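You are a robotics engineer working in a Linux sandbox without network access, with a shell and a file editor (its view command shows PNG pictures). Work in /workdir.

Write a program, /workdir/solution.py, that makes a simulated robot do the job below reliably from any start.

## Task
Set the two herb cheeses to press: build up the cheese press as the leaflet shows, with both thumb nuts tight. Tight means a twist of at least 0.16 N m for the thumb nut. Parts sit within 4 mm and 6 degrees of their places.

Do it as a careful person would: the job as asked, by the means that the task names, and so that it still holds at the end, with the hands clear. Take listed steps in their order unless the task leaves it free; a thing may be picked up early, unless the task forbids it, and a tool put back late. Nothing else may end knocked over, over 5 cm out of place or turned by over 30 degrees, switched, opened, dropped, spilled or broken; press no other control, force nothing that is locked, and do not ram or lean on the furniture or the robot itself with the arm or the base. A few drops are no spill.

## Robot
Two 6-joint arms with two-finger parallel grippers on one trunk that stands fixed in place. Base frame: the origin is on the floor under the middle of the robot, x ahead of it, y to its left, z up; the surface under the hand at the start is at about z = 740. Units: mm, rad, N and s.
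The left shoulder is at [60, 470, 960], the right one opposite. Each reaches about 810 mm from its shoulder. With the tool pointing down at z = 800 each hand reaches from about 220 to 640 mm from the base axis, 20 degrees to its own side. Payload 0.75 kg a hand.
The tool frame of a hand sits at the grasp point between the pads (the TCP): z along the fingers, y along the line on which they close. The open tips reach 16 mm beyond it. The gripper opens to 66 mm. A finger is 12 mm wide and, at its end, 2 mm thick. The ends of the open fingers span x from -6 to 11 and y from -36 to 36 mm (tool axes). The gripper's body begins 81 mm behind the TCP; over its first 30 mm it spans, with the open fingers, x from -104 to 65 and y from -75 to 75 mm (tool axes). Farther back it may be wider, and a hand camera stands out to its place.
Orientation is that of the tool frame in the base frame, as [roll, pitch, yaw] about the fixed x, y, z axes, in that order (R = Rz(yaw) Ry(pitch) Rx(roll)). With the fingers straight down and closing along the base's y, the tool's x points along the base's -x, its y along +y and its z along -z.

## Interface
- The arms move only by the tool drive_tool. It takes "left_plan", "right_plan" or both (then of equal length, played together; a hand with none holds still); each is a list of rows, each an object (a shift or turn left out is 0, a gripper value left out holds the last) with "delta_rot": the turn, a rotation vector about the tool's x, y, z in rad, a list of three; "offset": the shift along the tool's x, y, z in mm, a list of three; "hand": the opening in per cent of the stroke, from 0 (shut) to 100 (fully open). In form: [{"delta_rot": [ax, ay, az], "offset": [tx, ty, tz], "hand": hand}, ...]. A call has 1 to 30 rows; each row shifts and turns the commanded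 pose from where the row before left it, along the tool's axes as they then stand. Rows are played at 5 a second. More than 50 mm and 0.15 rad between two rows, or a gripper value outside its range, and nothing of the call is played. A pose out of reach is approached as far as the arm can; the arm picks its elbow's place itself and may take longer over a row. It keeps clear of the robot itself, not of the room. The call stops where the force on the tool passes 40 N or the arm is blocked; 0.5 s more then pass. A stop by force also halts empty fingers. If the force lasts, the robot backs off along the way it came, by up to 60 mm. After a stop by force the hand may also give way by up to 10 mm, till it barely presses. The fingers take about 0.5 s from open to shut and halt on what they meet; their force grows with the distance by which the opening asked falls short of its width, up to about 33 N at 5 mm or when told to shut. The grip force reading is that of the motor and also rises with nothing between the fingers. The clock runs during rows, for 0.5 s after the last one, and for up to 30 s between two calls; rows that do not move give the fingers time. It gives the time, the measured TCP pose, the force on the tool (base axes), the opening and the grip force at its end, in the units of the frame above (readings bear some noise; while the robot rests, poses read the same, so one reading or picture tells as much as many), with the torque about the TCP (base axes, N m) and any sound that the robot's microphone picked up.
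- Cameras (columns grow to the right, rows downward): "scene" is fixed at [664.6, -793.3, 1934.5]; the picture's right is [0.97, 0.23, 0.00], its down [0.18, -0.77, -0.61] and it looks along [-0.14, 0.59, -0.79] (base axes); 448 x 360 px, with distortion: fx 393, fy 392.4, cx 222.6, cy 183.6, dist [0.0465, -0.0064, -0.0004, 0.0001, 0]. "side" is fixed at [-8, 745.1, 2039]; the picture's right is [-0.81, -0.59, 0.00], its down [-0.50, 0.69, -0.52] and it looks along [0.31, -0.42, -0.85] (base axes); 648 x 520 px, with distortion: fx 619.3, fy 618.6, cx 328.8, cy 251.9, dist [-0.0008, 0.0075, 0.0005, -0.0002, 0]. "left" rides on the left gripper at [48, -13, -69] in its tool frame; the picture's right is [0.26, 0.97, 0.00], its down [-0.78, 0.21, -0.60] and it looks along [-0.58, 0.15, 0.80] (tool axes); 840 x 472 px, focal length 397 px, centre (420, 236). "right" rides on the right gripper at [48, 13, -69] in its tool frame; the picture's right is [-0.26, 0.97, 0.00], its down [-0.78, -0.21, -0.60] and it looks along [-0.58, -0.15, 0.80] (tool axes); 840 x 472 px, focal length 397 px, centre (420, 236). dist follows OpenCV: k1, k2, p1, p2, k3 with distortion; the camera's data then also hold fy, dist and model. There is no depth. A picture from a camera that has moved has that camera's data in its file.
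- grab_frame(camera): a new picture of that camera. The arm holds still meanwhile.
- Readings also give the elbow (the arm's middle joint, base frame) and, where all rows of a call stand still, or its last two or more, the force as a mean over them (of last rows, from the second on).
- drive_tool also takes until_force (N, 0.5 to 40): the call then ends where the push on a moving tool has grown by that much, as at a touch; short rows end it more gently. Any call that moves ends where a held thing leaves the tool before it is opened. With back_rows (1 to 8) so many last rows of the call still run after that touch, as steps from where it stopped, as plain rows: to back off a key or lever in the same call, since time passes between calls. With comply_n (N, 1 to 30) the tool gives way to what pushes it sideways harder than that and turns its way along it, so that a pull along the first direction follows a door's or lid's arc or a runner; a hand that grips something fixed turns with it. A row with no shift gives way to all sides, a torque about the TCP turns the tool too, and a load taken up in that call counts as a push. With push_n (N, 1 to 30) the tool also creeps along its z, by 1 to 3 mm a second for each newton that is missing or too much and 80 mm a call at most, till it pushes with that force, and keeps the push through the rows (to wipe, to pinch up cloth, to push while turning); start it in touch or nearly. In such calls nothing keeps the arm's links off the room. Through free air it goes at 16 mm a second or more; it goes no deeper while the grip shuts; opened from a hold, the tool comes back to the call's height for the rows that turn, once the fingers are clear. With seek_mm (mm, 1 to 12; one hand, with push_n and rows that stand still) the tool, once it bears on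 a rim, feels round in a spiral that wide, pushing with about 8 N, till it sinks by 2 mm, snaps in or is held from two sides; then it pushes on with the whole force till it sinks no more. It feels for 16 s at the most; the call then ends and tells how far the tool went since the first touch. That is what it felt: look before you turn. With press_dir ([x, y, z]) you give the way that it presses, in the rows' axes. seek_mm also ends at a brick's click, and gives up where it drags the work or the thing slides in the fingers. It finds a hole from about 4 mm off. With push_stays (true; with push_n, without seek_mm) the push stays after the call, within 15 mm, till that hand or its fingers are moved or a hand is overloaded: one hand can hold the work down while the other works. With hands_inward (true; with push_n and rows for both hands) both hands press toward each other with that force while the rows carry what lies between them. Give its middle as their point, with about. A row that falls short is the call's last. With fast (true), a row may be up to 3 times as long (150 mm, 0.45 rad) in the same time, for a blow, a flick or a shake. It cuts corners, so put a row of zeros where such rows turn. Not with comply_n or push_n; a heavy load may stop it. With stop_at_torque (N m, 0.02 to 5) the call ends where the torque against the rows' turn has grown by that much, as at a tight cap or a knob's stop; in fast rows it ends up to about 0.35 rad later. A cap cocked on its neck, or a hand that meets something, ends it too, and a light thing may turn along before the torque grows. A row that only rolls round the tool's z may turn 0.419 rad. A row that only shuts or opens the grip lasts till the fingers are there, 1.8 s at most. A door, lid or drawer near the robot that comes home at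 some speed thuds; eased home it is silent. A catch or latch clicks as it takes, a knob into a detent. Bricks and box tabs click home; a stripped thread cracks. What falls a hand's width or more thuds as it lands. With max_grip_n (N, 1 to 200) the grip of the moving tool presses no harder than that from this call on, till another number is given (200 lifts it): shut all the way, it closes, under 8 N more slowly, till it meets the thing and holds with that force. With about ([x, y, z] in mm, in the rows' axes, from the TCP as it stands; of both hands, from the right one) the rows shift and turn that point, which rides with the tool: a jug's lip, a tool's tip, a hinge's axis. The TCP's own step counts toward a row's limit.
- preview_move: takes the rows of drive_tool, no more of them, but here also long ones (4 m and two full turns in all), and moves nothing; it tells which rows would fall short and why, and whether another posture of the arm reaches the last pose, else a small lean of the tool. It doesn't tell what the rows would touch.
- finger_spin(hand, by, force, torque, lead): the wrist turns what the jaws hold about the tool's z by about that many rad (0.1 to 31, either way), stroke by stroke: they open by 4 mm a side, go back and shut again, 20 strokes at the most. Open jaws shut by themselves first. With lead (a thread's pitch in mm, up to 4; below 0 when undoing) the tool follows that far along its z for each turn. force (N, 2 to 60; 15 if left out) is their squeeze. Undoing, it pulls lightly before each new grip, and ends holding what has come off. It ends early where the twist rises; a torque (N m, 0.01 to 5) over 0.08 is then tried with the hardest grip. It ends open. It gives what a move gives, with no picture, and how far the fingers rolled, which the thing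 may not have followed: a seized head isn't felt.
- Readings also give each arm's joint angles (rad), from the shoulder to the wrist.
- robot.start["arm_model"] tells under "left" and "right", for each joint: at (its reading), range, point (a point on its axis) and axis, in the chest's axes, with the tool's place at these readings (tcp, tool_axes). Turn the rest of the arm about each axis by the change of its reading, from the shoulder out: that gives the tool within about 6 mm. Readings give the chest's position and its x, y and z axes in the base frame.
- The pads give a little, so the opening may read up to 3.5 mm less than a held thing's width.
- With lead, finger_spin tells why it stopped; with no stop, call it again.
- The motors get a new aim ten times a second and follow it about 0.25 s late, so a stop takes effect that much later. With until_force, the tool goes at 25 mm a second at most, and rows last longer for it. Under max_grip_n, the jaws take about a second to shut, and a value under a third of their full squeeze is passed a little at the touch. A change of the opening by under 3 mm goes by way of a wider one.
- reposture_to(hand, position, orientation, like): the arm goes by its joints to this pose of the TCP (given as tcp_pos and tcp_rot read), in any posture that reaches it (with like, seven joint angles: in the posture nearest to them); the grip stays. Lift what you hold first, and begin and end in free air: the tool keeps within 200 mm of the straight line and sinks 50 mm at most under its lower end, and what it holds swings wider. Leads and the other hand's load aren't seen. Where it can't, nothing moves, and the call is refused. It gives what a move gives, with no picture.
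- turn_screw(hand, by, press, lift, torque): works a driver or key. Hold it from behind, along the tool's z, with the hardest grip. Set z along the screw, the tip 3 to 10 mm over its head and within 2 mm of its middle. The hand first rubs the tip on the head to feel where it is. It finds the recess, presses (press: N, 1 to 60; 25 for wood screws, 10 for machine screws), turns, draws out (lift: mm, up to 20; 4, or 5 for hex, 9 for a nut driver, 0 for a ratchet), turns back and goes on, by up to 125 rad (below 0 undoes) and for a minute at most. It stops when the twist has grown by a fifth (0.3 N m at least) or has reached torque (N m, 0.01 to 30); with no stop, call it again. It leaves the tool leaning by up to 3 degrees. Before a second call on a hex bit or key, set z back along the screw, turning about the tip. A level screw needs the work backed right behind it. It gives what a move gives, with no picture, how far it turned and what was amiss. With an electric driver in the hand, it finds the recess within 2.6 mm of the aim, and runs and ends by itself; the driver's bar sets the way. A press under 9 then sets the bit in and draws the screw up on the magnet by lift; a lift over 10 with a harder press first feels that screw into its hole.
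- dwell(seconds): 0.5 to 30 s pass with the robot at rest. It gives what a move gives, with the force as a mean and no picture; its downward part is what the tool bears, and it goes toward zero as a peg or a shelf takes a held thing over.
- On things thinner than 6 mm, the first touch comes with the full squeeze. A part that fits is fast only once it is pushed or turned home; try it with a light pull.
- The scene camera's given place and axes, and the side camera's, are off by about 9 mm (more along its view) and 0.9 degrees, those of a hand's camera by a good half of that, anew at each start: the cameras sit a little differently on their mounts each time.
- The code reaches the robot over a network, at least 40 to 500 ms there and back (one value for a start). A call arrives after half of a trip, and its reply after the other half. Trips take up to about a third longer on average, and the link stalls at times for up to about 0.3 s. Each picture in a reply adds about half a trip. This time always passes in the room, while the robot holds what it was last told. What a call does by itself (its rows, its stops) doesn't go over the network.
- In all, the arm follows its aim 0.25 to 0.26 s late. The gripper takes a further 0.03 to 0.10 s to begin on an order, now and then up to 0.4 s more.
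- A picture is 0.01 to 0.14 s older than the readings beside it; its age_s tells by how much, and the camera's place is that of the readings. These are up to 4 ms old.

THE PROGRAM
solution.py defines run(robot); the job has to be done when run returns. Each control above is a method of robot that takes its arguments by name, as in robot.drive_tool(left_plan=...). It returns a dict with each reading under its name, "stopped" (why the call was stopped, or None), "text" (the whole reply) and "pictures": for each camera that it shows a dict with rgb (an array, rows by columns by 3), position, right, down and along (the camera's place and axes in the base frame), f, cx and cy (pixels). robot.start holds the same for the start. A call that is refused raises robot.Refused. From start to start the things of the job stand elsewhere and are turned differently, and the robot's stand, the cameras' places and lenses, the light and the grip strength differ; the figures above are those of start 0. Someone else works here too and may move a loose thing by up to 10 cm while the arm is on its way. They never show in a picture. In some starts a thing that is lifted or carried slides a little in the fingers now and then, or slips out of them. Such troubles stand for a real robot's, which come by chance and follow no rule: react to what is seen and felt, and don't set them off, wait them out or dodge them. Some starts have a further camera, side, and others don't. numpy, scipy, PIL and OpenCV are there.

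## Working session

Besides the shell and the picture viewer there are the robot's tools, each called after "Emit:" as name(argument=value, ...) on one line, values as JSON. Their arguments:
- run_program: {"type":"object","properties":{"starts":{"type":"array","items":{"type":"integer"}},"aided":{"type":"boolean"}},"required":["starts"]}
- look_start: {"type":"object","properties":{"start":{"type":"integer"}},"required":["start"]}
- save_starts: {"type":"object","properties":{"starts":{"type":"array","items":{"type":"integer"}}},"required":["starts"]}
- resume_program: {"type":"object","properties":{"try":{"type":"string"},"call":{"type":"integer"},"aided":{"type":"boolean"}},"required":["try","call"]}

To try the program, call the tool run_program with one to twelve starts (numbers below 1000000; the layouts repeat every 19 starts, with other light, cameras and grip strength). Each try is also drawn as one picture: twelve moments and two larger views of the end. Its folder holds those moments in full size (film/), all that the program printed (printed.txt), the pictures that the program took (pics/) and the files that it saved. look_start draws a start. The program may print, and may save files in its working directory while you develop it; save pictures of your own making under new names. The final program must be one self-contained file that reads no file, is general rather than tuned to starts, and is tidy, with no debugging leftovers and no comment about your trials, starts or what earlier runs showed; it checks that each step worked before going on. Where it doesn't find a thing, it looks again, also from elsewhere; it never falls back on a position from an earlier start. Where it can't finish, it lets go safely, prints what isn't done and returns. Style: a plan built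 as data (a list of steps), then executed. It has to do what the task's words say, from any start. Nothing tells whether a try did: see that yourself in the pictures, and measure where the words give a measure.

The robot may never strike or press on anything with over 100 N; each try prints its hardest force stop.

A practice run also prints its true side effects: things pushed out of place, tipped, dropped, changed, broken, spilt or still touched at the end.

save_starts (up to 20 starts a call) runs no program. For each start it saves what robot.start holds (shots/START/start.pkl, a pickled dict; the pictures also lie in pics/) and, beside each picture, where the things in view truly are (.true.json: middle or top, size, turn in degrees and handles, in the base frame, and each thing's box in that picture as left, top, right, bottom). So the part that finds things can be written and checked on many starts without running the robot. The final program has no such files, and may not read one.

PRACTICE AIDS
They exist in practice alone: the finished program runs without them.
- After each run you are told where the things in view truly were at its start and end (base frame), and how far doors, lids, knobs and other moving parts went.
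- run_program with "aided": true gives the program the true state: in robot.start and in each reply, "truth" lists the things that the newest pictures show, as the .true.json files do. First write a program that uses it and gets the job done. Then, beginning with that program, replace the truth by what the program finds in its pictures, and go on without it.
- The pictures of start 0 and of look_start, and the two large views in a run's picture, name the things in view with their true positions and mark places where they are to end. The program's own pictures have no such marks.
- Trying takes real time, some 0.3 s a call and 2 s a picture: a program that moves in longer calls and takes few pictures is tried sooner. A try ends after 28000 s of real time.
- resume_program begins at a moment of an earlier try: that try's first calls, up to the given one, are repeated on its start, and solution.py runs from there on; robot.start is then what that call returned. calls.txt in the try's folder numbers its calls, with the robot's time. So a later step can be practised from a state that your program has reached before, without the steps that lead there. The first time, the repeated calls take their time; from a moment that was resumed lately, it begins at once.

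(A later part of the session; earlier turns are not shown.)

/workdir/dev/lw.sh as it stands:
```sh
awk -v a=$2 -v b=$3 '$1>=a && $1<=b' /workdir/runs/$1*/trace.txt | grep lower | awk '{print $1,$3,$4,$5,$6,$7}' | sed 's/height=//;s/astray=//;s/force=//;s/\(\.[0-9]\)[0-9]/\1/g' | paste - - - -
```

```bash
cd /workdir/dev; T=../runs/029_start8/trace.txt; ./lw.sh 029 882 890; ./lw.sh 029 1005 1021; awk '$1>=892 && $1<=905' $T | grep 'turn' | sed -E 's/(\.[0-9])[0-9]/\1/g; s/turn k=//' | cut -c1-140;  awk '$1>=996 && $1<=1002' $T | grep 'turn' | sed -E 's/(\.[0-9])[0-9]/\1/g; s/turn k=//' | cut -c1-140; ./lw.sh 025 455 480; grep -E '^4[5-9]' ../runs/025_start8/trace.txt | grep -v lower | cut -c1-130
```

```text
885 43.9 1.0 [-5.7 -5.0 -1.9]	886 28.6 0.7 [1.0 1.7 0.8]	887 18.3 0.4 [2.7 2.7 0.9]	888 3.7 0.6 [6.5 6.8 0.7]
889 0.2 1.5 [5.8 4.7 -0.5]			
1008 46.2 3.2 [0.0 0.0 1.4]	1009 19.8 1.6 [4.0 4.0 1.0]	1010 13.3 0.5 [4.9 4.4 1.1]	1011 7.7 1.0 [5.4 5.9 -0.6]
1012 6.1 1.0 [5.2 5.1 0.3]	1013 0.6 2.2 [5.4 5.9 0.1]	1014 0.9 2.2 [0.2 1.1 -1.0]	1015 1.6 2.1 [-1.7 -1.4 -0.8]
1016 2.1 1.8 [-0.1 0.5 -0.1]	1017 3.1 1.3 [1.9 1.5 0.7]	1018 0.6 1.4 [2.3 2.9 0.4]	1019 -0.4 2.6 [-1.2 -2.3 -0.7]
892 open tot=0.0 off=[0.2 0.1 17.8] F=[-3.7 -4.4 -0.9] tz=-11.6 raw=-9.0 lag=[-4.4 -12.1 -13.9 8.6 -3.8 -7.1] op=50.2 g=0.1
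893 shut tot=0.0 off=[-0.9 -1.0 17.8] F=[2.3 2.9 -0.1] tz=-3.3 raw=-5.0 lag=[-3.7 -14.7 -12.3 2.5 3.4 -3.7] op=0.0 g=19.7
894 fwd tot=0.2 off=[-0.6 -2.4 10.6] F=[-3.4 -7.0 5.6] tz=6.3 raw=4.0 lag=[8.0 0.9 -8.5 -1.5 -0.9 12.6] op=0.0 g=20.2
895 rel tot=0.2 off=[0.8 -1.9 14.1] F=[0.0 2.6 1.2] tz=0.7 raw=2.0 lag=[5.5 -2.1 7.8 -1.4 -9.9 13.4] op=50.4 g=0.2
896 turn e=[-1.1 4.6 -9.3 13.5 6.7 -11.8]
896 open tot=0.2 off=[-0.8 1.5 -1.4] F=[-5.0 -4.8 -0.3] tz=-9.7 raw=-5.0 lag=[-5.8 -8.1 -20.9 13.1 3.7 -11.7] op=50.4 g=0.0
897 shut tot=0.2 off=[0.0 0.6 -1.1] F=[-2.7 -2.5 -0.9] tz=-4.0 raw=-2.0 lag=[-6.1 -12.5 -12.1 8.8 -3.7 -2.6] op=30.8 g=26.1
898 fwd tot=0.5 off=[-0.6 0.5 -1.1] F=[-2.9 -5.7 -0.5] tz=10.3 raw=7.0 lag=[6.7 -11.0 -15.6 -11.5 -3.6 7.4] op=30.8 g=26.1
899 rel tot=0.5 off=[-0.8 0.3 0.8] F=[-2.6 -6.1 -1.6] tz=3.5 raw=0.0 lag=[5.3 -20.9 9.2 -8.5 -22.7 4.3] op=49.5 g=0.1
900 turn e=[0.5 1.4 -3.1 14.6 1.0 -17.1]
900 open tot=0.5 off=[-1.5 2.3 -1.6] F=[-5.3 -3.3 -0.4] tz=-7.3 raw=-2.0 lag=[-4.1 -11.3 -14.6 14.2 -2.0 -17.0] op=49.5 g=0.2
901 shut tot=0.5 off=[-0.3 1.5 -1.3] F=[-1.2 -2.9 2.0] tz=-0.3 raw=1.0 lag=[-3.9 -14.2 -9.6 6.5 -8.1 -5.9] op=30.7 g=25.7
902 fwd tot=0.7 off=[-0.5 0.9 -1.1] F=[-2.7 -7.3 -0.6] tz=10.8 raw=6.0 lag=[5.9 -5.3 -27.5 -9.1 3.5 2.6] op=30.7 g=25.6
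903 rel tot=0.7 off=[0.3 0.5 0.9] F=[-2.8 -5.5 0.0] tz=-2.3 raw=-6.0 lag=[4.9 -14.2 -4.1 -9.2 -8.9 6.0] op=49.6 g=0.2
904 turn e=[-0.7 8.0 -14.8 9.3 6.9 -8.8]
904 open tot=0.7 off=[-0.0 1.7 -0.9] F=[-3.9 -2.9 0.4] tz=-5.4 raw=-2.0 lag=[-5.3 -4.7 -26.4 8.9 3.9 -8.7] op=49.6 g=0.0
905 shut tot=0.7 off=[-0.1 1.1 -0.7] F=[-2.9 -1.6 0.5] tz=-5.3 raw=-3.0 lag=[-4.0 -10.5 -16.6 2.7 -2.3 -2.9] op=30.6 g=26.8
996 fwd tot=6.2 off=[-0.1 5.6 1.9] F=[-3.5 -6.5 -1.2] tz=37.9 raw=31.0 lag=[1.8 28.3 -81.7 -10.4 30.0 13.8] op=30.2 g=25.6
997 rel tot=6.2 off=[-1.8 4.3 2.2] F=[-2.6 -5.7 -0.6] tz=9.0 raw=4.0 lag=[1.0 17.8 -62.5 -0.6 11.7 6.7] op=50.1 g=0.1
998 turn e=[4.8 15.3 -16.8 14.4 -8.9 -5.3]
998 open tot=6.2 off=[-0.1 6.2 1.4] F=[-3.6 -4.5 -0.7] tz=-7.2 raw=-2.0 lag=[0.1 2.5 -28.4 13.9 -11.9 -5.2] op=50.1 g=0.1
999 shut tot=6.2 off=[0.1 5.2 2.2] F=[-5.1 -5.4 0.0] tz=-20.6 raw=-14.0 lag=[1.5 -8.2 -7.1 6.7 -27.7 2.7] op=29.9 g=26.1
1000 STOP tot=6.2 off=[0.3 6.5 2.2] F=[-4.0 -3.5 -0.7] tz=-34.5 raw=-29.0 lag=[0.0 0.0 0.0 0.0 0.0 0.0] op=30.3 g=26.0
1001 wait tot=6.2 off=[0.2 6.7 2.2] F=[-4.9 -4.7 -2.5] tz=-34.9 raw=-28.0 lag=[1.5 -6.9 13.5 -1.3 -11.9 5.1] op=29.7 g=26.1
1002 rel tot=6.2 off=[0.5 6.2 2.7] F=[1.1 0.5 -0.6] tz=4.4 raw=3.0 lag=[2.0 -8.3 16.6 -5.6 -14.6 6.5] op=50.2 g=0.1
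459 17.9 2.6 [2.3 2.3 -0.7]	460 6.9 2.1 [4.3 4.4 -0.5]	461 4.8 2.1 [2.0 4.9 0.7]	462 -0.2 0.6 [3.3 4.9 -0.9]
463 78.7 0.4 [3.3 4.9 -0.9]	464 77.8 0.3 [2.8 4.7 0.0]	465 76.2 0.6 [2.2 5.5 -0.2]	466 73.5 0.8 [2.9 4.7 -0.4]
467 72.7 0.9 [1.7 3.3 -0.4]	468 72.7 1.1 [0.9 0.1 0.3]	469 72.1 2.8 [-2.3 -2.5 -1.9]	470 68.7 1.6 [-1.6 -2.9 -0.8]
471 65.9 1.1 [0.4 -1.0 -0.5]	472 65.2 1.8 [-0.4 -2.3 0.9]	473 61.9 1.8 [-0.7 -2.5 1.3]	474 55.4 1.7 [0.2 -0.8 1.5]
475 47.6 1.6 [0.0 -0.8 0.8]	476 39.9 1.9 [-1.9 -2.4 10.8]	480 20.8 2.2 [0.4 0.8 -0.7]	
455 shut opening=31.20
456 lift moved=[-2.48 0.42 17.84] flip=[5.08 -34.62 2.13 -1.34 -0.08 2.20] way=[0.02 -21.58 -0.46 -0.19 22.03 0.39]
459 held sighting=(0.50 0.86 1.00 0.99) at=[3.01 -0.03 20.22] axis=[-0.20 0.00 -0.98]
463 held sighting=(0.50 0.81 1.00 0.97) at=[2.87 -0.03 20.27] axis=[-0.20 -0.00 -0.98]
477 held sighting=(0.46 0.78 1.00 0.96) at=[2.91 0.00 20.15] axis=[-0.21 -0.00 -0.98]
477 placed short=39.93 error=[1.06 0.94 40.00] tilt=0.26
478 lift moved=[-0.88 0.09 19.66] flip=[9.88 -2.05 -16.64 -0.85 6.28 -0.88] way=[0.07 -6.07 -14.89 0.36 20.95 -0.85]
480 held sighting=(0.50 0.76 1.00 0.97) at=[2.76 -0.05 20.28] axis=[-0.21 0.00 -0.98]
488 held sighting=(0.50 0.77 1.00 0.96) at=[2.79 -0.08 20.35] axis=[-0.21 0.00 -0.98]
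```

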